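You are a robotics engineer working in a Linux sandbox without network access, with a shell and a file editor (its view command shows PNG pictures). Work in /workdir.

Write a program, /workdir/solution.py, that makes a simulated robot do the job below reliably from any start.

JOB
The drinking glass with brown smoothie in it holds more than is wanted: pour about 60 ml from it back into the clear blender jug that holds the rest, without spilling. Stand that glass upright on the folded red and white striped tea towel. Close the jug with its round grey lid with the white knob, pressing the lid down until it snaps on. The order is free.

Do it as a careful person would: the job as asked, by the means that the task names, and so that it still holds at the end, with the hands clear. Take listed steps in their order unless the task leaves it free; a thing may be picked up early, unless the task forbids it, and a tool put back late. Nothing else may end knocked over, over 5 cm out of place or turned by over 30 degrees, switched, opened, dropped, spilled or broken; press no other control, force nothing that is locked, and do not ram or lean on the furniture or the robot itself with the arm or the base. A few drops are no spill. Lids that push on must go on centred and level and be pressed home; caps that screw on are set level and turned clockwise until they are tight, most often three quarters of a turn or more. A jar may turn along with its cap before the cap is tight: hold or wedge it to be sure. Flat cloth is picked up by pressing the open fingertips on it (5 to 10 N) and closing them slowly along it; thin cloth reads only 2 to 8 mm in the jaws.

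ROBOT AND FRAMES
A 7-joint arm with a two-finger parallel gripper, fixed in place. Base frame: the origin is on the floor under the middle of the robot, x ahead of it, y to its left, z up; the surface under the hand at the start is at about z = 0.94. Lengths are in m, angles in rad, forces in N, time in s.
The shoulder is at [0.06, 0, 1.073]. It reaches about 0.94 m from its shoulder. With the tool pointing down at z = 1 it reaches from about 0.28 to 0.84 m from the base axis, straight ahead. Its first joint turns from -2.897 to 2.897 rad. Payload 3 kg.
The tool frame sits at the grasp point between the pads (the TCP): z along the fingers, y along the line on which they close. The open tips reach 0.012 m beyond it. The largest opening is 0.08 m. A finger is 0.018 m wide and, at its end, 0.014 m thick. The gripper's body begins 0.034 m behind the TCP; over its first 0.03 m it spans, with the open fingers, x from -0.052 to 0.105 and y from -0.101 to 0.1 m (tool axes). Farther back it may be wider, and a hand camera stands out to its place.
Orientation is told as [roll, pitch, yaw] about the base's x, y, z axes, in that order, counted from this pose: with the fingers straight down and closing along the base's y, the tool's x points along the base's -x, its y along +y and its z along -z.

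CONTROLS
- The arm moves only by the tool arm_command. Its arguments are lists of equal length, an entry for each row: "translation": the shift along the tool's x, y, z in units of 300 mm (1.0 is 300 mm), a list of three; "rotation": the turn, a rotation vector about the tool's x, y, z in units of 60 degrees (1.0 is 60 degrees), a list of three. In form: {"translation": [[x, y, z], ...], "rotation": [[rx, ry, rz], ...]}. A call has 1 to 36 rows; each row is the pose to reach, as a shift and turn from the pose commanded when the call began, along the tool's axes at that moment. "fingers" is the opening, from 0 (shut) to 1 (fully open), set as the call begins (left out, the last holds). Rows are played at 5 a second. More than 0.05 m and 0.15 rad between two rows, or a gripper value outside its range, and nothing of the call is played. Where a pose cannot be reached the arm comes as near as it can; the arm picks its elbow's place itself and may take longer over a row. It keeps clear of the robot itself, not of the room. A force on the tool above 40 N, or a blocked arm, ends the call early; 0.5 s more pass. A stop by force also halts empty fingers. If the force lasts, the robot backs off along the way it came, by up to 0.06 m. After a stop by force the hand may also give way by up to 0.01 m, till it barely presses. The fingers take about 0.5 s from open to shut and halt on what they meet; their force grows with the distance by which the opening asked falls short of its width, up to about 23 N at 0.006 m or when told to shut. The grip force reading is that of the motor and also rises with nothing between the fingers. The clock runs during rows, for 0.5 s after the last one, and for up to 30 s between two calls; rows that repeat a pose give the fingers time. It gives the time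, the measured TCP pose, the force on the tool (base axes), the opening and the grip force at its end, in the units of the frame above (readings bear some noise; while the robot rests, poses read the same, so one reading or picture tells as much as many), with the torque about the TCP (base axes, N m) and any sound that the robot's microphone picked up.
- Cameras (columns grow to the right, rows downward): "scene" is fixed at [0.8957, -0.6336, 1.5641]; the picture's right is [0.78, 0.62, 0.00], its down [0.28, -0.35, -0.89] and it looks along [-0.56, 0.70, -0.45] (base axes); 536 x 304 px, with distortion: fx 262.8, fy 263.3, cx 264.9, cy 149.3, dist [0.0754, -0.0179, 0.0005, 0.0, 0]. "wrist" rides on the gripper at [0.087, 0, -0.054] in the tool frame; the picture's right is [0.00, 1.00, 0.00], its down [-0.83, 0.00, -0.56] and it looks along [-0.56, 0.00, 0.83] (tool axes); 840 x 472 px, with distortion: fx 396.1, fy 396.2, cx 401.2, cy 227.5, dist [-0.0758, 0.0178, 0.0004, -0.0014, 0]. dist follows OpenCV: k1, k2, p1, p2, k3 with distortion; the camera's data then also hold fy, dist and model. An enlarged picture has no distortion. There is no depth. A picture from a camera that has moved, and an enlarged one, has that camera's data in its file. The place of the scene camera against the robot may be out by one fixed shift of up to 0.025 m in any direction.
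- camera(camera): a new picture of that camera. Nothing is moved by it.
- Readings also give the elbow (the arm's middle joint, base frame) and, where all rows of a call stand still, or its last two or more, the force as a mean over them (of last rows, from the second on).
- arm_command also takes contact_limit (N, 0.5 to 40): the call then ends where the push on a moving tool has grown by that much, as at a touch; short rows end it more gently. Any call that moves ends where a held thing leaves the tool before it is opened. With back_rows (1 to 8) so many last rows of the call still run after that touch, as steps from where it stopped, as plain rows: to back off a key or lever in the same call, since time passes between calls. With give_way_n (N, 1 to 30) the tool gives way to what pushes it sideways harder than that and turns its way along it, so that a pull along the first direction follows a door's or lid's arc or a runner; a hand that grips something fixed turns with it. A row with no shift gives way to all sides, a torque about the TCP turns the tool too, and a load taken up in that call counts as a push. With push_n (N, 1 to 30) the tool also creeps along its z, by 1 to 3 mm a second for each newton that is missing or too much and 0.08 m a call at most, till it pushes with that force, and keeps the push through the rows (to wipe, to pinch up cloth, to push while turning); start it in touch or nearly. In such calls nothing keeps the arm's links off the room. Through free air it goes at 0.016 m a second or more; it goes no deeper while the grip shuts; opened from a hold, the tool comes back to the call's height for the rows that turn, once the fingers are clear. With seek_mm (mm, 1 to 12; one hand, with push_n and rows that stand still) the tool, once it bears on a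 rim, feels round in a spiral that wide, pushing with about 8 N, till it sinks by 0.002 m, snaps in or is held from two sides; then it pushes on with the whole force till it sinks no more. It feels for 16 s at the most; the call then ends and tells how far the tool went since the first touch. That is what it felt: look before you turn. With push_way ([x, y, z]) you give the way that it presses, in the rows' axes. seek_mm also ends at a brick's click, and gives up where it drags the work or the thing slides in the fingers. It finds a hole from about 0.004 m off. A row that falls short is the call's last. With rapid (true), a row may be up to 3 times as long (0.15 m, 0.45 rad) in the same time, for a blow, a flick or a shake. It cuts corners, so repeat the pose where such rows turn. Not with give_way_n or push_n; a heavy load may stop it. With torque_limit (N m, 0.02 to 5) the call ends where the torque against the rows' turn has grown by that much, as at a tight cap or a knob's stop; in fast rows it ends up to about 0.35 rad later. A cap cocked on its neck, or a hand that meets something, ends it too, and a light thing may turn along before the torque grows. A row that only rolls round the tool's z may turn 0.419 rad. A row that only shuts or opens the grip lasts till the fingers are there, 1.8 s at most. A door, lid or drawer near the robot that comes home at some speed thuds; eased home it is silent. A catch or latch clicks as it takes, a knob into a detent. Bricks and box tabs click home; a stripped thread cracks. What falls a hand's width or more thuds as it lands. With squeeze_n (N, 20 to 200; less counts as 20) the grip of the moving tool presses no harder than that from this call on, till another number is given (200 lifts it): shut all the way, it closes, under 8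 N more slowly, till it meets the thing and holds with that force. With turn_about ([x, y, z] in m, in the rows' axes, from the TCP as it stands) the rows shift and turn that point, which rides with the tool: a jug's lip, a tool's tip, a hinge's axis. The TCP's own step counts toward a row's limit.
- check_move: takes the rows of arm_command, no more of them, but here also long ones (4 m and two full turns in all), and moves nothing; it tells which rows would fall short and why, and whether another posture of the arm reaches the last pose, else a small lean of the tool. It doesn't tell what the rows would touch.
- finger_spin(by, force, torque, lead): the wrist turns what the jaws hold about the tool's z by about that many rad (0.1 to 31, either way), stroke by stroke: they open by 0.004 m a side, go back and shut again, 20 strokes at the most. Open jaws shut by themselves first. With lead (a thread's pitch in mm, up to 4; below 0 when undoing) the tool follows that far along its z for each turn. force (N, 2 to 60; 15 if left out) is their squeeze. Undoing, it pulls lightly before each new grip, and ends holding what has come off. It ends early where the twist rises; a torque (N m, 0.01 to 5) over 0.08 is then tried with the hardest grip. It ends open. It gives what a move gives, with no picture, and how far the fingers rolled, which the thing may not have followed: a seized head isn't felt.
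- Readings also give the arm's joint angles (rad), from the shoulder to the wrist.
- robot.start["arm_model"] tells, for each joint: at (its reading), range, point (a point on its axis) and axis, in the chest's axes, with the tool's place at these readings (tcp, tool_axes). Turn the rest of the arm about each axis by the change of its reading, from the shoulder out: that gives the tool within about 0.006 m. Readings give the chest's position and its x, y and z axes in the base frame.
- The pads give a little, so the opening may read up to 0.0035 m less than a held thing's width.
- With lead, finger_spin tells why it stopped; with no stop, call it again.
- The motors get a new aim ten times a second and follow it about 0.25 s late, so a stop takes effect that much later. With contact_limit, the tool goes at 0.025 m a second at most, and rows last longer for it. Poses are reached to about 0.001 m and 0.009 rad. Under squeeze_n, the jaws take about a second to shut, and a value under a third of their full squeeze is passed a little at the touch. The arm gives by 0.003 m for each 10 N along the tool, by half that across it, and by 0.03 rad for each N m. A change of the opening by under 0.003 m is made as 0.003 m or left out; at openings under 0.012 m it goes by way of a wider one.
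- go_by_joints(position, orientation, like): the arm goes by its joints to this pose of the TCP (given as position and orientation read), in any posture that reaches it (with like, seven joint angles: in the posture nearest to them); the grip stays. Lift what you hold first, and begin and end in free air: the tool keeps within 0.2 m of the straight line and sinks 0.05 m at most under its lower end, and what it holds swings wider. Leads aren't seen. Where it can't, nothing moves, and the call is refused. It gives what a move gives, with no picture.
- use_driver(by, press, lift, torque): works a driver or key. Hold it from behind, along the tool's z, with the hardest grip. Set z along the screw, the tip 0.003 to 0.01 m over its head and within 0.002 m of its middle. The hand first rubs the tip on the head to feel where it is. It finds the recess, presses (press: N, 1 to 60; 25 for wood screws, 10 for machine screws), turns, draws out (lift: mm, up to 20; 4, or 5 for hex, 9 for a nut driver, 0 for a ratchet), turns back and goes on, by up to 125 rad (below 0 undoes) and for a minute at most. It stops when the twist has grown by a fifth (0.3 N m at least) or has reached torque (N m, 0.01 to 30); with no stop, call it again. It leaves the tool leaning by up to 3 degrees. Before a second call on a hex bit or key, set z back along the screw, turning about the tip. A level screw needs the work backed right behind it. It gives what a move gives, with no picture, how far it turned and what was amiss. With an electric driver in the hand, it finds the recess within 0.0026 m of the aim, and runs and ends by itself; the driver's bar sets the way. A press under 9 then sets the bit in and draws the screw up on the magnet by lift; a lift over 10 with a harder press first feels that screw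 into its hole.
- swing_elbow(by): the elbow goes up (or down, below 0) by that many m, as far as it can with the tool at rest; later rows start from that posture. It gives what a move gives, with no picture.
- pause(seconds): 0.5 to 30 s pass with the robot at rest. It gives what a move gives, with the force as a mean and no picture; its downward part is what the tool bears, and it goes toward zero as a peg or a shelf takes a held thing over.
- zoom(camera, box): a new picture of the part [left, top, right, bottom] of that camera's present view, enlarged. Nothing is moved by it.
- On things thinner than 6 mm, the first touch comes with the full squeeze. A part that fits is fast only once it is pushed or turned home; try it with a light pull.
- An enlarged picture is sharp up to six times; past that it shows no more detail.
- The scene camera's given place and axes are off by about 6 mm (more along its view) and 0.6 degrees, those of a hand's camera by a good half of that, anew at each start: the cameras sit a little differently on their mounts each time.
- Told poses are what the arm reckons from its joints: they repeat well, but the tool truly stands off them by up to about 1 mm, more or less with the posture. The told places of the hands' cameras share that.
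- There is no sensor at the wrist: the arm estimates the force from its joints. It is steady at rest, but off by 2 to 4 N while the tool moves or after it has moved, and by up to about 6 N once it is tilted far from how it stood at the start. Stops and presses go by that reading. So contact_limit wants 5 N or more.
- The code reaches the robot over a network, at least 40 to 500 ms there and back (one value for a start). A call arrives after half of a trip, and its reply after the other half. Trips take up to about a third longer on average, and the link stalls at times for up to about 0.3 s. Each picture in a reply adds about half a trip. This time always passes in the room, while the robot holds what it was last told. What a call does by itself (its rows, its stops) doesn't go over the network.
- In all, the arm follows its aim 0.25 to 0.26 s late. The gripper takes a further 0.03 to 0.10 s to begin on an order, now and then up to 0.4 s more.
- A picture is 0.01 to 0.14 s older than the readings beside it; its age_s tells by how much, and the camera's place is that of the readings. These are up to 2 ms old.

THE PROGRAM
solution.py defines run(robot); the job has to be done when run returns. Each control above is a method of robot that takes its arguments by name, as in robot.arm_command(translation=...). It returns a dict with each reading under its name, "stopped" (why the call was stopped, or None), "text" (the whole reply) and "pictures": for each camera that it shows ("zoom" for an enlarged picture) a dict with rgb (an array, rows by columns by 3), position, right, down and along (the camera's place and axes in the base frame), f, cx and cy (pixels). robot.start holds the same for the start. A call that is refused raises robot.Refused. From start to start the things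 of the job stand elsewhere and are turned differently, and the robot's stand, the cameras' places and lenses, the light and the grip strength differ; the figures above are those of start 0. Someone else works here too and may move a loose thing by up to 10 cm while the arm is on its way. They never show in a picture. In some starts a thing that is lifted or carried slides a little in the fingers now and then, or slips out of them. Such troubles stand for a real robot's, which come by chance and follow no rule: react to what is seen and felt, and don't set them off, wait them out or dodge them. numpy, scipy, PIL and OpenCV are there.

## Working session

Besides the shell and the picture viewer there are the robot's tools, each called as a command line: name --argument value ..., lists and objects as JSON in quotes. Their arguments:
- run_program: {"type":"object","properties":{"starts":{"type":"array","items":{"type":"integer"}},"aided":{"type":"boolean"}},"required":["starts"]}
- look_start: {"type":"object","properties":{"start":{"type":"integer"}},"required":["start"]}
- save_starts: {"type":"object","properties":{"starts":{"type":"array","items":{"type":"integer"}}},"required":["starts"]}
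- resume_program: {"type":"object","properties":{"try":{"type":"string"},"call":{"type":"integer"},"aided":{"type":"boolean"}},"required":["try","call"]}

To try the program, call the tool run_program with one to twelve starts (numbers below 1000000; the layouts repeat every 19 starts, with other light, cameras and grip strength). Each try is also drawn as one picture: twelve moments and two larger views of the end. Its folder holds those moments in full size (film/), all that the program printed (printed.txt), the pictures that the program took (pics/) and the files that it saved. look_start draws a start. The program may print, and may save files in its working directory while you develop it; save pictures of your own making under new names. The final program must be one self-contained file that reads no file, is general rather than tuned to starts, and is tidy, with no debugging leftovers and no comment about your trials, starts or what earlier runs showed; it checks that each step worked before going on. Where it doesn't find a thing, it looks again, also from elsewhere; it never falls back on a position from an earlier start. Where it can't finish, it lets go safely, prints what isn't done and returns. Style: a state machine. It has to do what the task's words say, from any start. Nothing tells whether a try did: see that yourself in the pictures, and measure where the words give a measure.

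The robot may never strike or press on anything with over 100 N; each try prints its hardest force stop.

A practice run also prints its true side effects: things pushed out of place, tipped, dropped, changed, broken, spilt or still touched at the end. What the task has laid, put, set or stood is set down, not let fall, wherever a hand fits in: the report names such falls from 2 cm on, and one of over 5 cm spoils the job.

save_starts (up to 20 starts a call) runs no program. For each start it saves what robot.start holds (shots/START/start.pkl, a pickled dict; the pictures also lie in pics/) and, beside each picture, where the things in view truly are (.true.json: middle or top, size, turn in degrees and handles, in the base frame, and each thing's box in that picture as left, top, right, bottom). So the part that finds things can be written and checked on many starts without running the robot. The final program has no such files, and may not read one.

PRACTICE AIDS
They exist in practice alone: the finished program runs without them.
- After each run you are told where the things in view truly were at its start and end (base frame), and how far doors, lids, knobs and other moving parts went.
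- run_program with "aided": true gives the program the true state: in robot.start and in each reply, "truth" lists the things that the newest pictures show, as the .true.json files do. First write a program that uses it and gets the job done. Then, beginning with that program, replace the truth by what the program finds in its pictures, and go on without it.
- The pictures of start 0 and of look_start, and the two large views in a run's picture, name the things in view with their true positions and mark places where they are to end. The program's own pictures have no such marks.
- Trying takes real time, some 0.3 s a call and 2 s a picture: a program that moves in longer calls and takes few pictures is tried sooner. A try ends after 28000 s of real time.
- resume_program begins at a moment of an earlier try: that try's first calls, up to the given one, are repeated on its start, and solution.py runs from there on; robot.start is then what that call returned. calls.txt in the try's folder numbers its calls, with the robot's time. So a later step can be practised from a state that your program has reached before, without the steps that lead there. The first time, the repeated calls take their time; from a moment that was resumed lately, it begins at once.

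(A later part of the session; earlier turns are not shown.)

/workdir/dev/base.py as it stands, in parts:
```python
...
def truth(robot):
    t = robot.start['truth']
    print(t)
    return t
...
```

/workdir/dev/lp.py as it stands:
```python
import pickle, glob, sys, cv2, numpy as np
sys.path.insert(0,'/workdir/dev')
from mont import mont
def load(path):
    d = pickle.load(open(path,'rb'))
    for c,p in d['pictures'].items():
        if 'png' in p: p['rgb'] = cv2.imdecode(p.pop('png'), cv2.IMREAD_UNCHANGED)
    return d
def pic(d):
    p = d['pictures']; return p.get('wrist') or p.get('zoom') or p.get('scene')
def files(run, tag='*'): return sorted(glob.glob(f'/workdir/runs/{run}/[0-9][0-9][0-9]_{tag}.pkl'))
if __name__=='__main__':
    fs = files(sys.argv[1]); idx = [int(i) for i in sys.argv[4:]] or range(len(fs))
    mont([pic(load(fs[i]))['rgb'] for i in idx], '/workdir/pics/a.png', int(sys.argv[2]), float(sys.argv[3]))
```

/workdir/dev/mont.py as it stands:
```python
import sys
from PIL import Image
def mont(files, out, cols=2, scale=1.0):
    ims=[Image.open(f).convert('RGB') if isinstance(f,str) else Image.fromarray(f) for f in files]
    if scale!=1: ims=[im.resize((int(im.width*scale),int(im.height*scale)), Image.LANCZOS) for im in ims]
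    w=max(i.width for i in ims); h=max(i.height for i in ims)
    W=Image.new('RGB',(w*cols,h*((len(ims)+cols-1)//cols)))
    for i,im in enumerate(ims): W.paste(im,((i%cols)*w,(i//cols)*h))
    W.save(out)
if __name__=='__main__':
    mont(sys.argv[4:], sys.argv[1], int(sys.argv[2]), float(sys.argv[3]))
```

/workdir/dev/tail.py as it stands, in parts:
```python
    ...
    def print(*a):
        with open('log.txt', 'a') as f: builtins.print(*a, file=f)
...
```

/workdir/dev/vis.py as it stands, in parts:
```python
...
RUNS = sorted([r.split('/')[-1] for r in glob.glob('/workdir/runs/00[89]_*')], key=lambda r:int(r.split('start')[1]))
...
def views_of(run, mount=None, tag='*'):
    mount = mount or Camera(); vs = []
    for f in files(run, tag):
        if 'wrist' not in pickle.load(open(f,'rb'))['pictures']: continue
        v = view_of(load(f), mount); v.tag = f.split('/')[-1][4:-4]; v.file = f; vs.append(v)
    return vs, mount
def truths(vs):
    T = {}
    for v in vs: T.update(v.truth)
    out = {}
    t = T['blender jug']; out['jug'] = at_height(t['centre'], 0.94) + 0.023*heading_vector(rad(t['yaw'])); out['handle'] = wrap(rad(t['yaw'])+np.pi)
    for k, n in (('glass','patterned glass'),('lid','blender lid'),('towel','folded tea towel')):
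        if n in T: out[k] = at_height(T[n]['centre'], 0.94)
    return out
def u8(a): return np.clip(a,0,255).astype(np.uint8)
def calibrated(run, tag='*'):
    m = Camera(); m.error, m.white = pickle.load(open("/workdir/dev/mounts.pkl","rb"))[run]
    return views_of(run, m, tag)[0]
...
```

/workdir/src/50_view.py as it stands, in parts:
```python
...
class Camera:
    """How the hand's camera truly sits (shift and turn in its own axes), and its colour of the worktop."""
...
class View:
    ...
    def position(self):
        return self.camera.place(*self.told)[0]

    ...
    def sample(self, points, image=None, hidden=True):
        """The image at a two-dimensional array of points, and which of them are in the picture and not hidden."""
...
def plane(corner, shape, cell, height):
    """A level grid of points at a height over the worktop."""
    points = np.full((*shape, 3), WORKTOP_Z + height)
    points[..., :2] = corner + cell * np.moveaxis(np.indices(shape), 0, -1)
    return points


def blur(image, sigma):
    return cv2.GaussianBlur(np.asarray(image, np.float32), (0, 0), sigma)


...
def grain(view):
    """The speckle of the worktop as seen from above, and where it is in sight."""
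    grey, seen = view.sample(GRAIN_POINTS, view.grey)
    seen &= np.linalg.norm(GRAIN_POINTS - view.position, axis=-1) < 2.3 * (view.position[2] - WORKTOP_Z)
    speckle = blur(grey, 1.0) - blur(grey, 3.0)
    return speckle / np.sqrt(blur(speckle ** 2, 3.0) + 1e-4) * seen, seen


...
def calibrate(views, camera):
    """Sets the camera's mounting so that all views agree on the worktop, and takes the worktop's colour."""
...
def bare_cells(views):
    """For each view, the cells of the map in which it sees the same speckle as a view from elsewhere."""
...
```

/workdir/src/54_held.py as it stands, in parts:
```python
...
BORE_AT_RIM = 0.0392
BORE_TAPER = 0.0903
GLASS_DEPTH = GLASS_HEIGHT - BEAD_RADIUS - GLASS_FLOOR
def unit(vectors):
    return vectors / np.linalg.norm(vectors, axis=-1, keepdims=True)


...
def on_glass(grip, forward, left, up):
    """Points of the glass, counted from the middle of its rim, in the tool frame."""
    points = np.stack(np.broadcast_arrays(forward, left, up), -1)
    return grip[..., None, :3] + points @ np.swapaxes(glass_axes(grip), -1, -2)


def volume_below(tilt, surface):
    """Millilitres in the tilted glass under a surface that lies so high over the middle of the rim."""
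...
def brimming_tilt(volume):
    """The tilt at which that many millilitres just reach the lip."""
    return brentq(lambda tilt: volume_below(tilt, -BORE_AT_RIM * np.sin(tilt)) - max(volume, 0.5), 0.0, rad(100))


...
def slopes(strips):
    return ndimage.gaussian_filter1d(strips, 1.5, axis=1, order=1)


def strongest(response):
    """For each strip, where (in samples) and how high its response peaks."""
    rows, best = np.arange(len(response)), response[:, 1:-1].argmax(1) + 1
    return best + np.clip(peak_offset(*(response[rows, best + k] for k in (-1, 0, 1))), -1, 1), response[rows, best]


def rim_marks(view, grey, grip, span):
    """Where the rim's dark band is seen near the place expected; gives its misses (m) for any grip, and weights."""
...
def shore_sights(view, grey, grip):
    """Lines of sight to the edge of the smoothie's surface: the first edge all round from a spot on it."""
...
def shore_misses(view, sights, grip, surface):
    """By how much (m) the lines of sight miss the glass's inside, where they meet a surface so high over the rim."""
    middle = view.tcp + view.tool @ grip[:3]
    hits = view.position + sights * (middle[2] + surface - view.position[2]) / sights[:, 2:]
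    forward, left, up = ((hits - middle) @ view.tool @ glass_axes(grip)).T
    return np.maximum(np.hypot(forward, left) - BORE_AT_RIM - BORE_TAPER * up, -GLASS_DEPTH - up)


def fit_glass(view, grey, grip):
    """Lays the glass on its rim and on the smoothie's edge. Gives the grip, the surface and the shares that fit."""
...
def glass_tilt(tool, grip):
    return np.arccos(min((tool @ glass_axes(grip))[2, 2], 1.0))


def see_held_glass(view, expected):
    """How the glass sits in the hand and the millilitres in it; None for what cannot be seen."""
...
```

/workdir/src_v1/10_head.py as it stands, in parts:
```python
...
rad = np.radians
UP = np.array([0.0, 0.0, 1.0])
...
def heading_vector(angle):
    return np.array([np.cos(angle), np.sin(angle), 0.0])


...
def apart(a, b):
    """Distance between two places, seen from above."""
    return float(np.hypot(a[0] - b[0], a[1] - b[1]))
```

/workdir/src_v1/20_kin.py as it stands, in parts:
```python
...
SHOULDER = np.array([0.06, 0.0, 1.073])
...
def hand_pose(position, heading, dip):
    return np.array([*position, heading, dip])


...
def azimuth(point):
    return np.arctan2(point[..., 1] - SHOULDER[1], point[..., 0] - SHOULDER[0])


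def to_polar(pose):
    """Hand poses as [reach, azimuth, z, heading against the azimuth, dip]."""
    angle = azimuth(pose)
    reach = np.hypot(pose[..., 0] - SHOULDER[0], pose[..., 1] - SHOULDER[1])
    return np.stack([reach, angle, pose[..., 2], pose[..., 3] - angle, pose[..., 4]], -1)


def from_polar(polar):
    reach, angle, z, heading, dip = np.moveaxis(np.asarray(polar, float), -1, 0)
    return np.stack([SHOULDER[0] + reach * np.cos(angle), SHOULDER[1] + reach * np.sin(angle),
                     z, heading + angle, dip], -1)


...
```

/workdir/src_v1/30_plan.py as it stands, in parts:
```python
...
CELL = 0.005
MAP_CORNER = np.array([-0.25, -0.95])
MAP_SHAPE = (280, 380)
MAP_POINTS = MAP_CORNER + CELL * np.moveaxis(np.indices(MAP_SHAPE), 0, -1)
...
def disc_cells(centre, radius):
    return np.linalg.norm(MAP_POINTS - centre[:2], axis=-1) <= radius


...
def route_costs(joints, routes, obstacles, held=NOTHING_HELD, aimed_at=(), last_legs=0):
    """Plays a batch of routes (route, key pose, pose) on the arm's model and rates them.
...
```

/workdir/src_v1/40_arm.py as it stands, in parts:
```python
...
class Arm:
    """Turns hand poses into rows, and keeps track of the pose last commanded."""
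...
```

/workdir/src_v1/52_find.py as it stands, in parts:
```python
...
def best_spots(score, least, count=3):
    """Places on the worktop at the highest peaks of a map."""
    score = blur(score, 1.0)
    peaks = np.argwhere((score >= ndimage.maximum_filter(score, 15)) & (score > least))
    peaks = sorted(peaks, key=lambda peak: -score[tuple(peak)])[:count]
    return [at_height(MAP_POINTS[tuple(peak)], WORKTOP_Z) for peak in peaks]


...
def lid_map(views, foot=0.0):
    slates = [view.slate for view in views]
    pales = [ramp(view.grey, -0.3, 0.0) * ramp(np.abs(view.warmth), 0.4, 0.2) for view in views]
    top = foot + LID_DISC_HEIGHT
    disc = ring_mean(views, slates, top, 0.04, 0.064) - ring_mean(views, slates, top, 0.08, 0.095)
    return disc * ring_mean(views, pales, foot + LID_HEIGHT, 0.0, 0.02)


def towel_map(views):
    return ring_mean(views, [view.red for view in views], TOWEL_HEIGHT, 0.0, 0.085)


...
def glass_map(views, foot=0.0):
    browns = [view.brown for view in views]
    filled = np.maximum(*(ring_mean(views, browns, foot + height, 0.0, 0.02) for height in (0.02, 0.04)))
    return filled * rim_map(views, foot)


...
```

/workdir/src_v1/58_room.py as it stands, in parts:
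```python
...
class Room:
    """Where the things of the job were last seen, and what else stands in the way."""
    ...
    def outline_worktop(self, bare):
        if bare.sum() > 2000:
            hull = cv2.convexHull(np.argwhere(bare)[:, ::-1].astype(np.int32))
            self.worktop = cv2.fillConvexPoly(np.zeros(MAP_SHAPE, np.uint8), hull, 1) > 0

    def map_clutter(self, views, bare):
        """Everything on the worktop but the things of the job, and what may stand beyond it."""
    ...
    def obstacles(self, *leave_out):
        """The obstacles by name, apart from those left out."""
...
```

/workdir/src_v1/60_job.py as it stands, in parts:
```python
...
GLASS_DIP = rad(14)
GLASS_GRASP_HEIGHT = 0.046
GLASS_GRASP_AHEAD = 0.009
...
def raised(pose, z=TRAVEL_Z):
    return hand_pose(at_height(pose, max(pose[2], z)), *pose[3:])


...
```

View /workdir/pics/a.png

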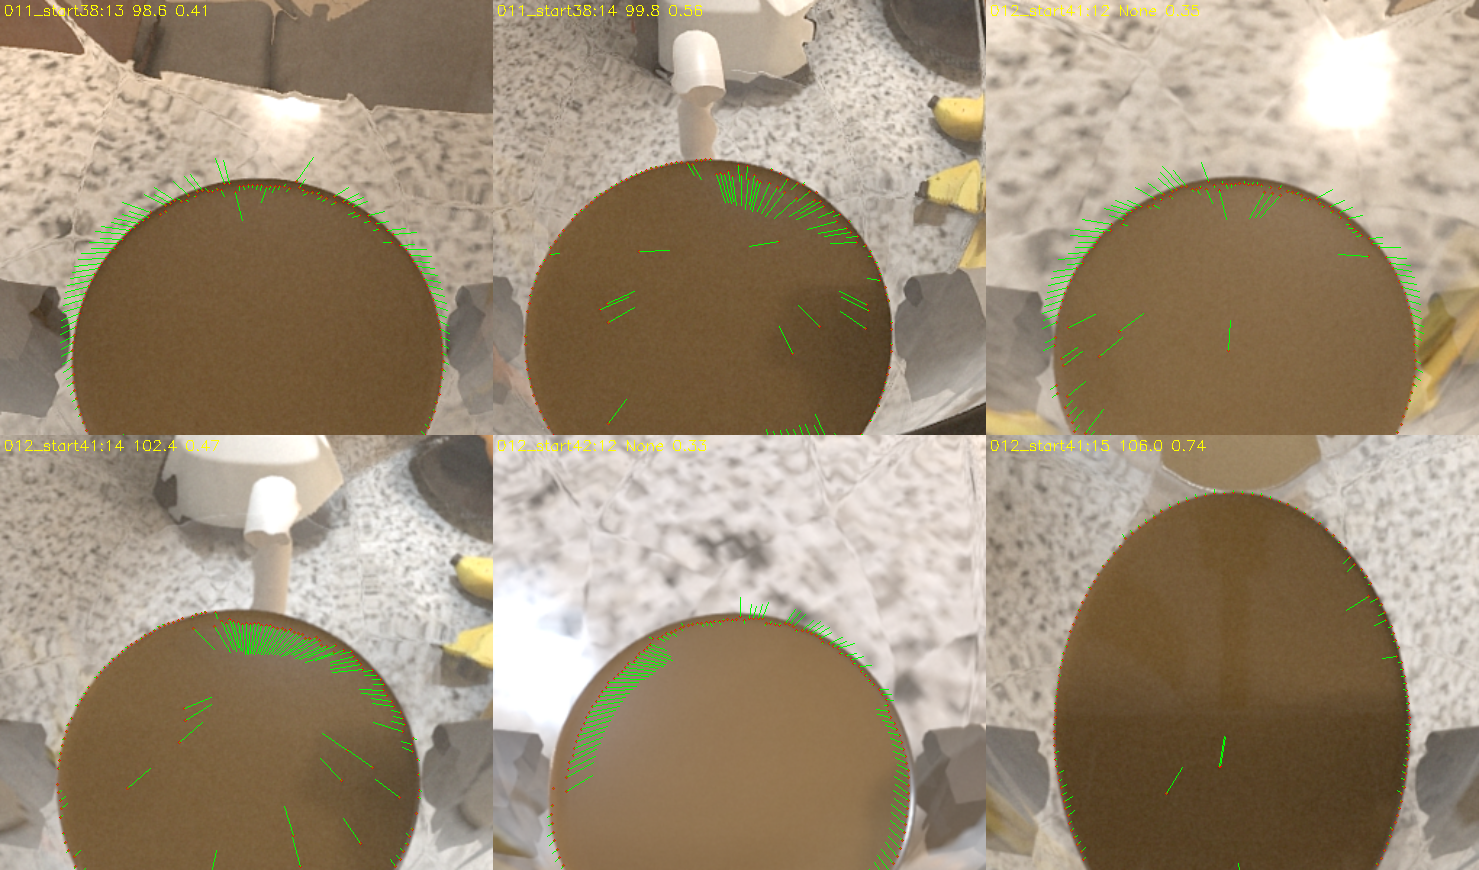

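```bash
cd /workdir; cat > dev/t18.py <<'EOF'
import vis
from vis import *
np.set_printoptions(suppress=True,linewidth=200,precision=4)
groups=[('012_start39',[13,14,15]),('012_start39',[16,17]),('012_start39',[18,19]),('012_start39',[20,21]),('012_start39',[22,23]),('012_start41',[13,14,15]),('012_start41',[16,17])]
items=[]
for gi,(run,idx) in enumerate(groups):
    vs={int(v.file.split('/')[-1][:3]):v for v in calibrated(run)}
    for i in idx:
        v=vs[i]; g,vol=see_held_glass(v,np.array([0.0667,0,-0.0074,rad(14),0])); grey=blur(v.grey,0.7); g,surf,a,b=fit_glass(v,grey,g)
        rim,w=rim_marks(v,grey,g,0.0005); items.append((gi,v,g,surf,rim,w,shore_sights(v,grey,g)))
def setp(p): vis.GLASS_DEPTH,vis.BORE_AT_RIM,vis.BORE_TAPER=p
def res(x,free,p0,show=False):
    p=p0.copy(); p[free]=x[:len(free)]; setp(p); x=x[len(free):].reshape(-1,6); r=[]; V={}
    for (gi,v,g,surf,rim,w,s),y in zip(items,x):
        m=shore_misses(v,s,y[:5],y[5]); r+=[rim(y[:5])*w/0.0001,m/0.00015]
        V.setdefault(gi,[]).append(volume_below(glass_tilt(v.tool,y[:5]),y[5]))
        if show: print(gi,(y[:3]*1000).round(1),np.degrees(y[3:5]).round(2),round(V[gi][-1],1),(np.abs(m)<0.0002).mean().round(2))
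    return np.concatenate(r)
p0=np.array([GLASS_DEPTH,BORE_AT_RIM,BORE_TAPER])
for free in ([0],):
  for depth in (0.106,0.102,0.099):
    p0[0]=depth
    x0=np.r_[p0[free],np.concatenate([np.r_[it[2],it[3]] for it in items])]
    o=least_squares(res,x0,args=(free,p0),loss='cauchy',x_scale='jac',max_nfev=25); print(o.x[:len(free)],o.cost)
  res(o.x,free,p0,True)
EOF
time python3 dev/t18.py
```

```text
[0.1036] 2113.7801029172138
[0.105] 2566.3519020262747
[0.1036] 2113.7801026362877
0 [67.2 -0.6 -7. ] [14.34  0.15] 84.8 0.84
0 [67.2  0.7 -6.8] [14.19  0.04] 84.5 0.73
0 [67.6  0.8 -7. ] [14.32 -0.07] 85.4 0.91
1 [67.   1.1 -6.8] [14.3  -0.01] 49.1 0.85
1 [67.8  0.8 -6.4] [13.49  0.12] 48.6 0.41
2 [67.4  1.  -7. ] [14.21 -0.07] 27.0 0.75
2 [67.5  1.2 -7.3] [14.48 -0.02] 27.2 0.71
3 [67.   1.1 -6.9] [14.17  0.01] 19.5 0.73
3 [67.5  1.1 -7. ] [14.14 -0.09] 18.3 0.64
4 [67.1  1.  -6.9] [14.25 -0.04] 18.2 0.73
4 [67.5  1.  -7.2] [13.8  -0.27] 17.8 0.54
5 [66.9 -1.1 -5.1] [13.19 -1.36] 95.8 0.91
5 [66.1 -0.2 -6.4] [14.68  0.09] 95.4 0.82
5 [65.9 -0.  -6.1] [14.87  0.12] 98.9 0.64
6 [66.3  0.1 -6.4] [14.52  0.06] 53.5 0.89
6 [66.2  0.2 -6.2] [14.84  0.12] 53.2 0.65
real	0m51.907s
user	0m52.840s
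sys	0m0.732s
```

```bash
cd /workdir; sed -i 's/^GLASS_FLOOR = .*/GLASS_FLOOR = 0.009/' src/10_head.py; cat > dev/t19.py <<'EOF'
from vis import *
exec(open('/workdir/src/60_job.py').read())
np.set_printoptions(suppress=True,linewidth=200,precision=1)
run=sys.argv[1]
allv=calibrated(run); vs=[v for v in allv if v.tag=='survey'][:7]; T=truths(allv)
bare=bare_cells(vs); room=Room(); room.outline_worktop(bare.any(0))
room.jug,room.glass,room.towel,room.handle=T['jug'],T['glass'],T['towel'],T['handle']; room.lid=best_spots(lid_map(vs)*room.worktop,0.3)[0]
room.map_clutter(vs,bare)
P=plane(MAP_CORNER,MAP_SHAPE,CELL,0); acc=0; w=0
for v in vs:
    c,ok=v.sample(P); ww=ok*((v.position[2]-0.94)/np.linalg.norm(P-v.position,axis=-1))**8; acc=acc+c*ww[...,None]; w=w+ww
o=u8(acc/(w[...,None]+1e-9)); H=np.zeros(MAP_SHAPE)
for ob in room.clutter[:-2]: H[ob.distance==0]=np.maximum(H[ob.distance==0],ob.top-0.94)
col=cv2.applyColorMap(u8(H/0.19*255),cv2.COLORMAP_JET)[...,::-1].copy(); col[H==0]=o[H==0]
mont([np.ascontiguousarray(i[::-1,::-1][:220,40:340]) for i in (o,col)],'/workdir/pics/a.png',2,2.4)
r=load(allv[8-1].file)['reading']; q=np.array(r['joint angles'])
class R: start=r
arm=Arm(R); obstacles,aimed=room.obstacles('glass')
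for rel in (-40,-30,-20,-10,0,10,15,20,25,30,40,50,60,80,100,120):
    heading=azimuth(room.glass)+rad(rel)
    stops = ((0.16, 0.18), (0.075, 0.09), (0.04, GLASS_GRASP_HEIGHT), (GLASS_GRASP_AHEAD, GLASS_GRASP_HEIGHT),(GLASS_GRASP_AHEAD, 0.2))
    plan=[hand_pose(room.glass - b * heading_vector(heading) + h * UP, heading, GLASS_DIP) for b, h in stops]
    reach, angle, z, hd, dip = to_polar(raised(plan[0])); inner = from_polar([np.clip(reach, 0.4, 0.6), angle, z, max(hd, rad(55)), dip])
    rt=np.array([[arm.pose,raised(arm.pose),inner,*plan]])
    print(rel, route_costs(q,rt,obstacles,aimed_at=aimed,last_legs=4), np.array([route_costs(q,rt,[ob])[0] for ob in obstacles]))
EOF
python3 dev/t19.py 012_start40; grep PROBE runs/005_start17/printed.txt
```

```text
-40 [1007.6] [1007.6 1007.6 1007.6 1007.6 1007.6 1007.6 1007.6 1007.6 1007.6 1007.6 1007.6 1007.6]
-30 [1007.4] [1007.4 1007.4 1007.4 1007.4 1007.4 1007.4 1007.4 1007.4 1007.4 1007.4 1007.4 1007.4]
-20 [1007.3] [1007.3 1007.3 1007.3 1007.3 1007.3 1007.3 1007.3 1007.3 1007.3 1007.3 1007.3 1007.3]
-10 [1007.2] [1007.2 1007.2 1007.2 1007.2 1007.2 1007.2 1007.2 1007.2 1007.2 1007.2 1007.2 1007.2]
0 [1007.] [1007. 1007. 1007. 1007. 1007. 1007. 1007. 1007. 1007. 1007. 1007. 1007.]
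10 [231.9] [ 4.9 58.2 58.5 58.6 58.7  1.7  1.7  1.7  1.7  1.7  1.7  1.7]
15 [273.3] [46.3 57.6 57.9 58.  58.1  1.1  1.1  1.1  1.1  1.1  1.1  1.1]
20 [277.7] [50.5 57.6 57.8 58.  58.   1.   1.   1.   1.   1.   1.   1. ]
25 [277.8] [50.5 57.5 57.7 57.9 58.   1.   1.   1.   1.   1.   1.   1. ]
30 [281.6] [50.5 57.4 59.7 59.8 60.   0.9  0.9  0.9  0.9  0.9  0.9  0.9]
40 [289.] [50.5 57.4 61.1 61.3 61.5  1.3  0.8  0.8  0.8  0.8  0.8  0.8]
50 [335.3] [50.5 60.1 73.9 74.1 74.3  7.2  0.8  0.8  0.8  0.8  0.8  0.8]
60 [464.] [ 50.4  60.1  77.7  78.   78.2 125.4   0.7   0.7   0.7   0.7   0.7   0.7]
80 [2221.9] [1605.2 1605.2 1597.8 1578.3 1576.2 1518.8 1518.8 1518.8 1518.8 1844.7 1527.4 1518.8]
100 [1365.5] [1198.1 1198.1 1197.6 1197.8 1198.4 1197.4 1197.4 1197.4 1197.4 1197.4 1197.4 1248.6]
120 [1077.1] [1006.6 1006.6 1006.6 1009.8 1075.3 1006.6 1006.6 1006.6 1006.6 1006.6 1006.6 1006.6]
PROBE 4 0.04830000000000001 [0.4, 0.01, 0.14]
PROBE 20 0.033400000000000096 [0.3, 0.08, -0.01]
PROBE 12 0.041100000000000025 [0.28, 0.43, 0.02]
```

View /workdir/pics/a.png

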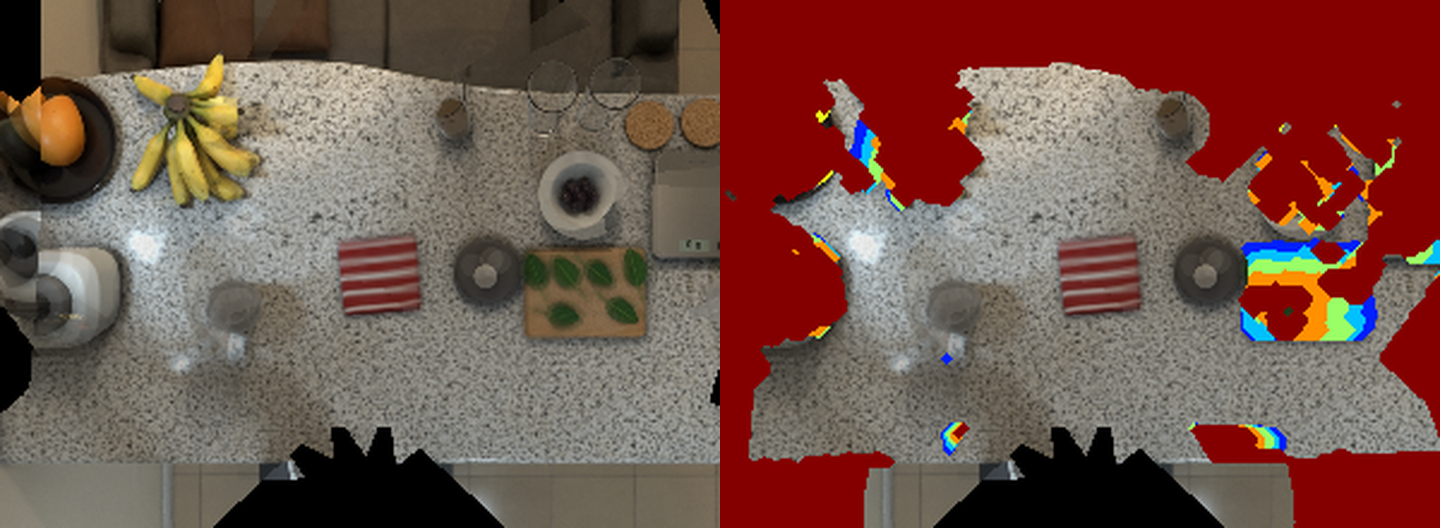

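```bash
cd /workdir; python3 dev/lp.py 012_start39 3 0.6 25 27 31 32 35 36 37 38 39 40 26 30
```

```text
(no output)
```

View /workdir/pics/a.png

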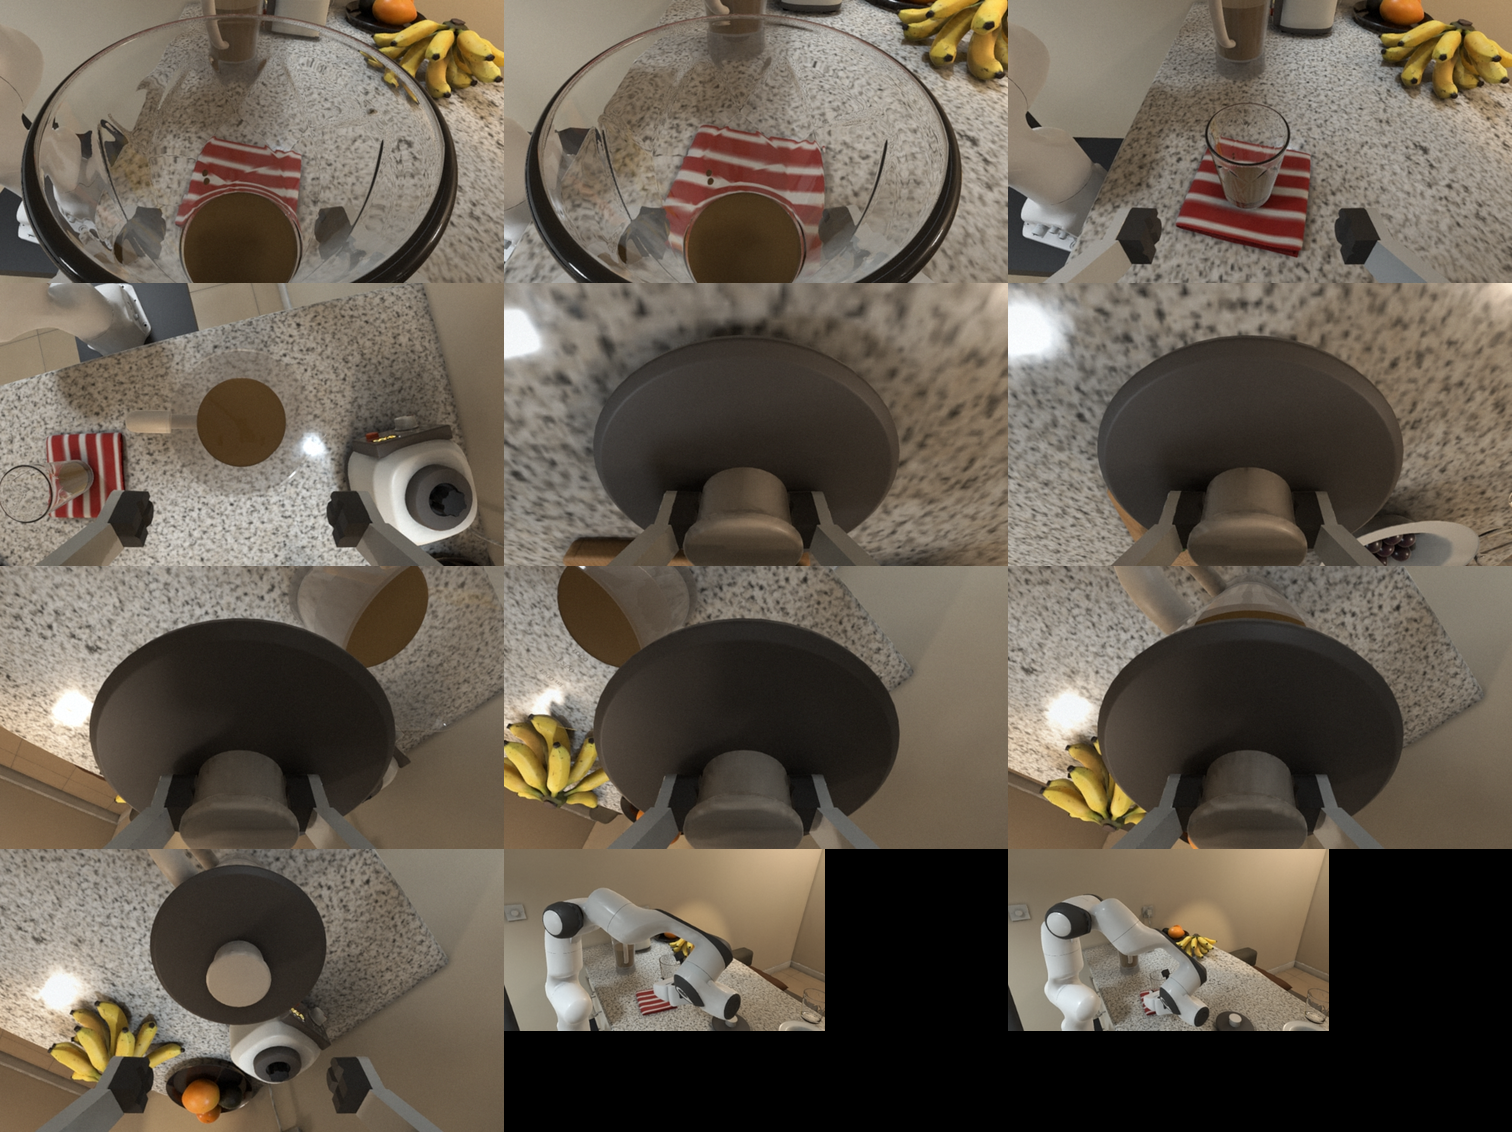

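```bash
cd /workdir; cat > dev/t20.py <<'EOF'
from vis import *
np.set_printoptions(suppress=True,linewidth=200,precision=1)
for t,V in [(74.7,49.1),(79.3,27.0),(81.3,19.5),(82.2,18.2),(84.0,10),(73.8,53.5),(76.6,38.3)]: print(t,V,round(t-np.degrees(brimming_tilt(V)),2), round(V-volume_below(rad(t),-BORE_AT_RIM*np.sin(rad(t))),1))
def fit(v,R,grip):
    grey=blur(v.grey,0.7); ang=rad(np.linspace(-125,125,100))
    def line(g):
        p=v.tcp+on_glass(g,R*np.cos(ang),R*np.sin(ang),0.0)@v.tool.T
        al=(on_glass(g,-np.sin(ang),np.cos(ang),0.0)-g[:3])@v.tool.T
        return p,unit(np.cross(p-v.position,al))
    for span in (0.008,0.003,0.001):
        p,w=line(grip); off=np.linspace(-span,span,81); s,ok=v.sample(p[:,None]+off[:,None]*w[:,None],grey,hidden=False)
        f,st=strongest(slopes(s)); marks=p+(off[0]+f*(off[1]-off[0]))[:,None]*w
        grip=least_squares(lambda g:((line(g)[0]-marks)*w).sum(1)/(span/8),grip,loss='cauchy',x_scale=[0.01]*3+[0.1]*2).x
    return grip,((line(grip)[0]-marks)*w).sum(1)
for run in ('012_start39','012_start41'):
    for v in calibrated(run):
        r=load(v.file)['reading']
        if not 0.03<r['finger_gap']<0.045: continue
        g,m=fit(v,0.069,np.array([0,0,0.0375-0.016,rad(90),0])); t=v.truth.get('blender lid')
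        print(v.file[-18:],g[:3]*1000,np.degrees(g[3:]),np.median(np.abs(m))*1000, t and (v.tcp+v.tool@g[:3]-t['centre'])*1000)
print(m*1000, t)
EOF
python3 dev/t20.py
```

```text
74.7 49.1 2.74 14.6
79.3 27.0 3.06 12.9
81.3 19.5 3.36 12.3
82.2 18.2 3.95 13.5
84.0 10 3.56 9.2
73.8 53.5 2.61 14.4
76.6 38.3 2.65 12.9
9/035_take_lid.pkl [ 0.   1.  18.5] [89.5 -1.2] 0.06057645023456275 [ 1.6 -0.  -8.2]
9/036_take_lid.pkl [ 0.3  1.  18.9] [89.6 -1. ] 0.07891243807136164 [ 0.5  0.  -7.5]
/037_close_jug.pkl [-1.3  1.  18.6] [89.6 -1.1] 0.11835406991312639 [ 0.4  1.5 -8.2]
/038_close_jug.pkl [-1.3  0.5 18.7] [89.6 -1.2] 0.11126280090921987 [ 0.9  1.4 -8.4]
/039_close_jug.pkl [-1.2  0.9 18.5] [89.8 -1.2] 0.0757508594461293 [ 0.3  1.6 -7.3]
1/029_take_lid.pkl [-0.4  0.  18.6] [89.9  0.4] 0.07245465048449289 [-0.6 -1.4 -8.5]
1/030_take_lid.pkl [-0.2  0.1 18.9] [89.8  0.4] 0.08507830304404948 [-0.  -1.3 -7.7]
/031_close_jug.pkl [ 1.   0.9 18.9] [89.4  0.6] 0.0984470892837696 [ 0.4  1.2 -7.9]
/032_close_jug.pkl [ 1.3  0.3 18.7] [89.3  0.6] 0.10509987359260053 [-0.3  1.  -7.5]
/033_close_jug.pkl [ 1.2  0.5 18.5] [89.6  0.4] 0.06987192731084192 [ 0.1  0.2 -7.9]
[-0.9  0.1 -0.1 -0.   0.   0.3  0.3 -1.  -1.1 -1.  -1.   0.5  0.6  0.6 -1.   0.8 -0.1 -0.4 -0.1 -0.  -0.1  0.   0.  -0.1 -0.  -0.   0.1  0.1  0.   0.2 -0.   0.   0.1  0.   0.1  0.  -0.   0.1  0.
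 -0.  -0.1 -0.2 -0.3 -0.3 -0.6 -0.5 -0.  -0.7  0.  -0.   0.   0.   0.1  0.  -0.6 -0.5 -0.4 -0.1 -0.1 -0.1  0.  -0.   0.   0.1 -0.1  0.   0.   0.   0.  -0.   0.   0.1 -0.   0.   0.   0.1  0.1 -0.2
 -0.  -0.1  0.   0.  -0.1 -0.   0.1 -0.1 -0.1 -0.  -0.1 -0.1 -0.1 -0.  -0.2  0.1  0.2  0.1  0.8  0.5  0.5  0.7] {'name': 'blender lid', 'centre': [0.623, 0.263, 1.232], 'size': [0.138, 0.138, 0.049], 'yaw': 55.0, 'tilt': 0, 'foot_top_z': [1.207, 1.257]}
```

```bash
cd /workdir; head -12 runs/012_start39/trace.txt | cut -c1-210; head -6 runs/008_start28/trace.txt 2>/dev/null | cut -c1-250; python3 - <<'EOF'
import sys; sys.path.insert(0,'dev')
from vis import *
for r in RUNS:
    d=pickle.load(open(files(r)[0],'rb')); print(r,d['position'],d['orientation'],d['joint angles'])
EOF
```

```text
picture 1 audit
swing_elbow n=0 {'by': 0.3} t=1.1 p=[0.286, 0.1759, 1.4699] F=[-0.1, 0.2, 0.1] gap=0.08 q=[0.356, -0.487, 0.155, 1.445, 0.087, 2.176, 0.543]   | out of reach, approached as far as the arm can: row 1
arm_command n=9 {} t=3.5 p=[0.313, 0.2273, 1.4394] F=[0.2, -1.0, -0.1] gap=0.08 q=[0.518, -0.279, 0.148, 1.337, 0.042, 2.251, -0.049]  
picture 2 survey
arm_command n=9 {} t=6.1 p=[0.4002, 0.0001, 1.4405] F=[0.8, -1.5, -0.9] gap=0.08 q=[0.232, -0.276, -0.166, 1.33, -0.038, 2.258, 0.054]  
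picture 3 survey
arm_command n=9 {} t=8.7 p=[0.3127, -0.2275, 1.4409] F=[2.1, 0.3, -0.3] gap=0.08 q=[-0.051, -0.319, -0.464, 1.325, -0.129, 2.267, 0.171]  
picture 4 survey
arm_command n=23 {} t=14.2 p=[0.4069, -0.5662, 1.3238] F=[-1.0, 0.9, -0.2] gap=0.08 q=[-0.452, 0.346, -0.988, 1.26, 0.965, 1.578, 1.738]  
picture 5 survey
arm_command n=11 {} t=17.2 p=[0.6325, -0.3365, 1.3231] F=[-1.9, -0.7, 1.0] gap=0.08 q=[-0.059, 0.298, -0.829, 1.276, 0.897, 1.534, 1.751]  
picture 6 survey
arm_command n=9 {} t=2.5 p=[0.3126, -0.2272, 1.4402] F=[-1.1, -1.0, -0.2] gap=0.08 q=[-1.302, -0.304, 0.393, 1.328, 0.103, 2.265, -0.141]  
picture 1 survey
arm_command n=9 {} t=5.4 p=[0.3996, -0.0003, 1.4398] F=[-2.0, -0.6, 0.2] gap=0.08 q=[-1.058, -0.407, 0.667, 1.325, 0.223, 2.29, -0.318]  
picture 2 survey
arm_command n=9 {} t=8.3 p=[0.3125, 0.2275, 1.4407] F=[-1.2, -1.2, -0.1] gap=0.08 q=[-0.747, -0.571, 0.789, 1.292, 0.389, 2.368, -0.529]  
picture 3 survey
008_start19 [0.4042, -0.0159, 1.4277] [0.0, -0.002, 0.0] [-0.03, -0.424, -0.01, 1.55, -0.005, 2.014, -0.04]
008_start20 [0.3041, 0.1431, 1.4733] [0.0, 0.002, 0.004] [0.066, -0.499, 0.229, 1.428, 0.134, 2.199, 0.346]
008_start21 [0.3873, -0.0825, 1.3964] [0.0, 0.0, 0.0] [-0.051, -0.508, -0.115, 1.709, -0.061, 1.937, -0.175]
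008_start22 [0.3374, -0.2343, 1.4209] [0.002, -0.002, 0.0] [-0.265, -0.408, -0.278, 1.536, -0.119, 1.997, -0.571]
008_start23 [0.3606, 0.3272, 1.396] [0.0, 0.0, 0.0] [0.77, -0.192, 0.047, 1.428, 0.01, 1.906, 0.82]
008_start24 [0.4006, -0.2807, 1.3962] [0.0, 0.0, 0.002] [-0.103, -0.232, -0.464, 1.436, -0.11, 1.911, -0.595]
008_start25 [0.4554, -0.1374, 1.3957] [0.002, 0.002, 0.0] [-0.237, -0.272, -0.073, 1.508, -0.019, 1.906, -0.316]
008_start26 [0.3778, 0.1603, 1.4487] [0.002, 0.0, 0.0] [0.253, -0.349, 0.138, 1.412, 0.054, 2.075, 0.41]
008_start27 [0.3205, 0.1007, 1.5042] [0.0, 0.0, 0.0] [0.243, -0.393, 0.066, 1.244, 0.035, 2.288, 0.325]
008_start28 [0.0892, -0.3238, 1.4577] [-0.002, 0.001, 0.0] [-1.292, -0.41, -0.11, 1.435, -0.054, 2.114, -1.421]
009_start29 [0.3993, 0.1775, 1.4326] [-0.002, 0.0, -0.002] [0.4, -0.304, 0.058, 1.426, 0.017, 2.019, 0.466]
009_start30 [0.315, -0.1168, 1.4947] [0.0, -0.002, 0.0] [-0.126, -0.429, -0.155, 1.306, -0.084, 2.257, -0.321]
009_start31 [0.2208, 0.2538, 1.4688] [-0.002, 0.0, 0.0] [0.677, -0.454, 0.176, 1.422, 0.093, 2.168, 0.887]
009_start32 [0.3159, -0.1141, 1.501] [-0.002, 0.0, 0.0] [-0.276, -0.401, -0.073, 1.265, -0.04, 2.276, -0.37]
009_start33 [0.3198, 0.1016, 1.4636] [0.003, 0.002, 0.002] [0.01, -0.527, 0.175, 1.491, 0.11, 2.168, 0.222]
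009_start34 [0.3353, -0.0234, 1.5016] [0.0, 0.0, 0.0] [-0.023, -0.408, -0.031, 1.269, -0.016, 2.281, -0.063]
009_start35 [0.2994, 0.1521, 1.4702] [0.0, 0.0, 0.002] [0.089, -0.508, 0.234, 1.445, 0.14, 2.189, 0.375]
009_start36 [0.3856, 0.142, 1.4479] [-0.002, 0.0, 0.0] [0.206, -0.353, 0.133, 1.417, 0.051, 2.073, 0.356]
009_start37 [0.3784, -0.1586, 1.4306] [0.0, 0.0, 0.002] [-0.211, -0.394, -0.159, 1.508, -0.068, 2.021, -0.387]
```

```bash
cd /workdir; cat > dev/t21.py <<'EOF'
from vis import *
for run in RUNS:
    allv=calibrated(run); vs=[v for v in allv if v.tag=='survey'][:3]; T=truths(allv)
    bare=bare_cells(vs); room=Room(); room.outline_worktop(bare.any(0)); area=ndimage.binary_dilation(room.worktop,iterations=6)
    out=[]
    for name,m in (('glass',glass_map(vs)),('lid',lid_map(vs)),('towel',towel_map(vs))):
        s=m*area; sp=best_spots(s,0.01,2); 
        out.append(name+' '+' '.join(f"{apart(p,T[name]) if name in T else -1:.3f}/{blur(s,1.0)[tuple(np.rint((p[:2]-MAP_CORNER)/CELL).astype(int))]:.2f}" for p in sp))
    print(run,' | '.join(out), {k:T[k][:2].round(2).tolist() for k in ('glass','towel')})
EOF
python3 dev/t21.py
```

```text
008_start19 glass 0.002/0.21 0.428/0.11 | lid 0.000/0.68 0.791/0.18 | towel 0.005/0.48 {'glass': [0.73, -0.15], 'towel': [0.44, -0.02]}
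008_start20 glass 0.394/0.15 0.400/0.12 | lid 0.007/0.57 0.190/0.17 | towel 0.003/0.53 {'glass': [0.76, -0.26], 'towel': [0.4, -0.04]}
008_start21 glass 0.003/0.16 0.503/0.09 | lid 0.005/0.62 0.197/0.14 | towel 0.008/0.53 {'glass': [0.89, -0.2], 'towel': [0.57, -0.04]}
008_start22 glass 0.537/0.11 0.392/0.09 | lid 0.005/0.67 0.792/0.23 | towel 0.007/0.50 {'glass': [0.86, -0.1], 'towel': [0.68, -0.02]}
008_start23 glass 0.003/0.28 0.528/0.10 | lid 0.005/0.63 0.795/0.19 | towel 0.004/0.52 {'glass': [0.64, -0.04], 'towel': [0.29, -0.21]}
008_start24 glass 0.002/0.24 0.411/0.10 | lid 0.007/0.65 0.195/0.19 | towel 0.004/0.50 {'glass': [0.59, -0.1], 'towel': [0.38, -0.2]}
008_start25 glass 0.002/0.30 0.575/0.09 | lid 0.007/0.67 0.195/0.22 | towel 0.005/0.53 {'glass': [0.61, 0.06], 'towel': [0.36, -0.08]}
008_start26 glass 0.748/0.10 0.005/0.10 | lid -1.000/0.69 -1.000/0.17 | towel 0.006/0.53 {'glass': [0.88, 0.13], 'towel': [0.41, 0.0]}
008_start27 glass 0.002/0.19 0.398/0.10 | lid 0.007/0.67 0.197/0.16 | towel 0.006/0.52 {'glass': [0.72, -0.18], 'towel': [0.52, 0.04]}
008_start28 glass 0.002/0.30 0.522/0.11 | lid 0.817/0.37 0.791/0.08 | towel 0.008/0.52 {'glass': [0.42, -0.56], 'towel': [0.27, -0.15]}
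009_start29 glass 0.005/0.19 0.652/0.12 | lid 0.005/0.66 0.195/0.21 | towel 0.001/0.51 {'glass': [0.82, 0.04], 'towel': [0.44, -0.23]}
009_start30 glass 0.644/0.12 0.666/0.11 | lid 0.005/0.64 0.195/0.18 | towel 0.008/0.54 0.906/0.01 {'glass': [0.9, -0.03], 'towel': [0.29, -0.17]}
009_start31 glass 0.641/0.09 0.523/0.08 | lid 0.005/0.67 0.195/0.20 | towel 0.060/0.57 {'glass': [0.87, 0.01], 'towel': [0.29, 0.12]}
009_start32 glass 0.001/0.21 0.563/0.11 | lid 0.005/0.68 0.195/0.19 | towel 0.004/0.49 {'glass': [0.79, -0.17], 'towel': [0.37, -0.18]}
009_start33 glass 0.479/0.11 0.516/0.11 | lid 0.007/0.63 0.192/0.14 | towel 0.005/0.53 0.675/0.01 {'glass': [0.91, -0.32], 'towel': [0.59, -0.08]}
009_start34 glass 0.003/0.17 0.588/0.17 | lid 0.005/0.66 0.792/0.22 | towel 0.001/0.55 {'glass': [0.81, 0.08], 'towel': [0.38, 0.1]}
009_start35 glass 0.004/0.24 0.441/0.13 | lid 0.005/0.65 0.195/0.15 | towel 0.004/0.52 0.915/0.01 {'glass': [0.6, -0.12], 'towel': [0.28, -0.25]}
009_start36 glass 0.002/0.14 0.169/0.13 | lid -1.000/0.63 -1.000/0.17 | towel 0.005/0.50 {'glass': [0.84, 0.08], 'towel': [0.39, -0.08]}
009_start37 glass 0.509/0.14 0.026/0.12 | lid 0.005/0.62 0.790/0.20 | towel 0.005/0.51 {'glass': [0.87, -0.16], 'towel': [0.56, -0.13]}
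```

```bash
cd /workdir; cat > dev/t21.py <<'EOF'
from vis import *
for run in RUNS:
    allv=calibrated(run); vs=[v for v in allv if v.tag=='survey'][:3]
    g=[grain(v)[1][1::3,1::3] for v in vs]
    m=Camera(); vs2=[v for v in views_of(run,m)[0] if v.tag=='survey'][:3]; calibrate(vs2,m)
    bare=bare_cells(vs2).any(0); room=Room(); room.outline_worktop(bare)
    print(run,[round(np.degrees(azimuth(MAP_POINTS[c&disc_cells(SHOULDER,r)].mean(0)))) for r in (0.4,0.55) for c in (bare,room.worktop)],
      [a for a in range(-112,100,28) if ndimage.binary_erosion(room.worktop,iterations=24)[tuple(np.clip(np.rint((SHOULDER[:2]+0.68*heading_vector(rad(a))[:2]-MAP_CORNER)/CELL).astype(int),0,279 if False else 379))]])
EOF
python3 dev/t21.py
```

```text
008_start19 [1, 0, -2, 0] [-28, 0, 28]
008_start20 [-2, 0, -9, 0] [-28, 0, 28]
008_start21 [0, 0, -3, 0] [-28, 0, 28]
008_start22 [0, 0, -1, 0] [-28, 0, 28]
008_start23 [10, 1, -3, 0] [-28, 0, 28, 56]
008_start24 [7, 0, 0, 0] [-28, 0, 28]
008_start25 [6, 0, 0, 0] [-28, 0, 28]
008_start26 [0, 1, -1, 0] [-28, 0, 28]
008_start27 [0, -1, -2, 0] [-28, 0, 28]
008_start28 [-13, -16, -17, -18] [-28, 0]
009_start29 [2, 1, 3, 1] [-28, 0, 28]
009_start30 [7, 1, -4, 1] [-28, 0, 28]
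009_start31 [-6, 0, -3, 0] [-28, 0, 28]
009_start32 [-7, -1, -5, 0] [-28, 0, 28]
009_start33 [-3, 1, -9, 0] [-28, 0, 28]
009_start34 [-7, 1, -2, 0] [-28, 0, 28, 56]
009_start35 [9, 0, -2, 0] [-28, 0, 28]
009_start36 [-9, 1, -8, 0] [-28, 0, 28]
009_start37 [0, 1, -1, 0] [-28, 0, 28]
```

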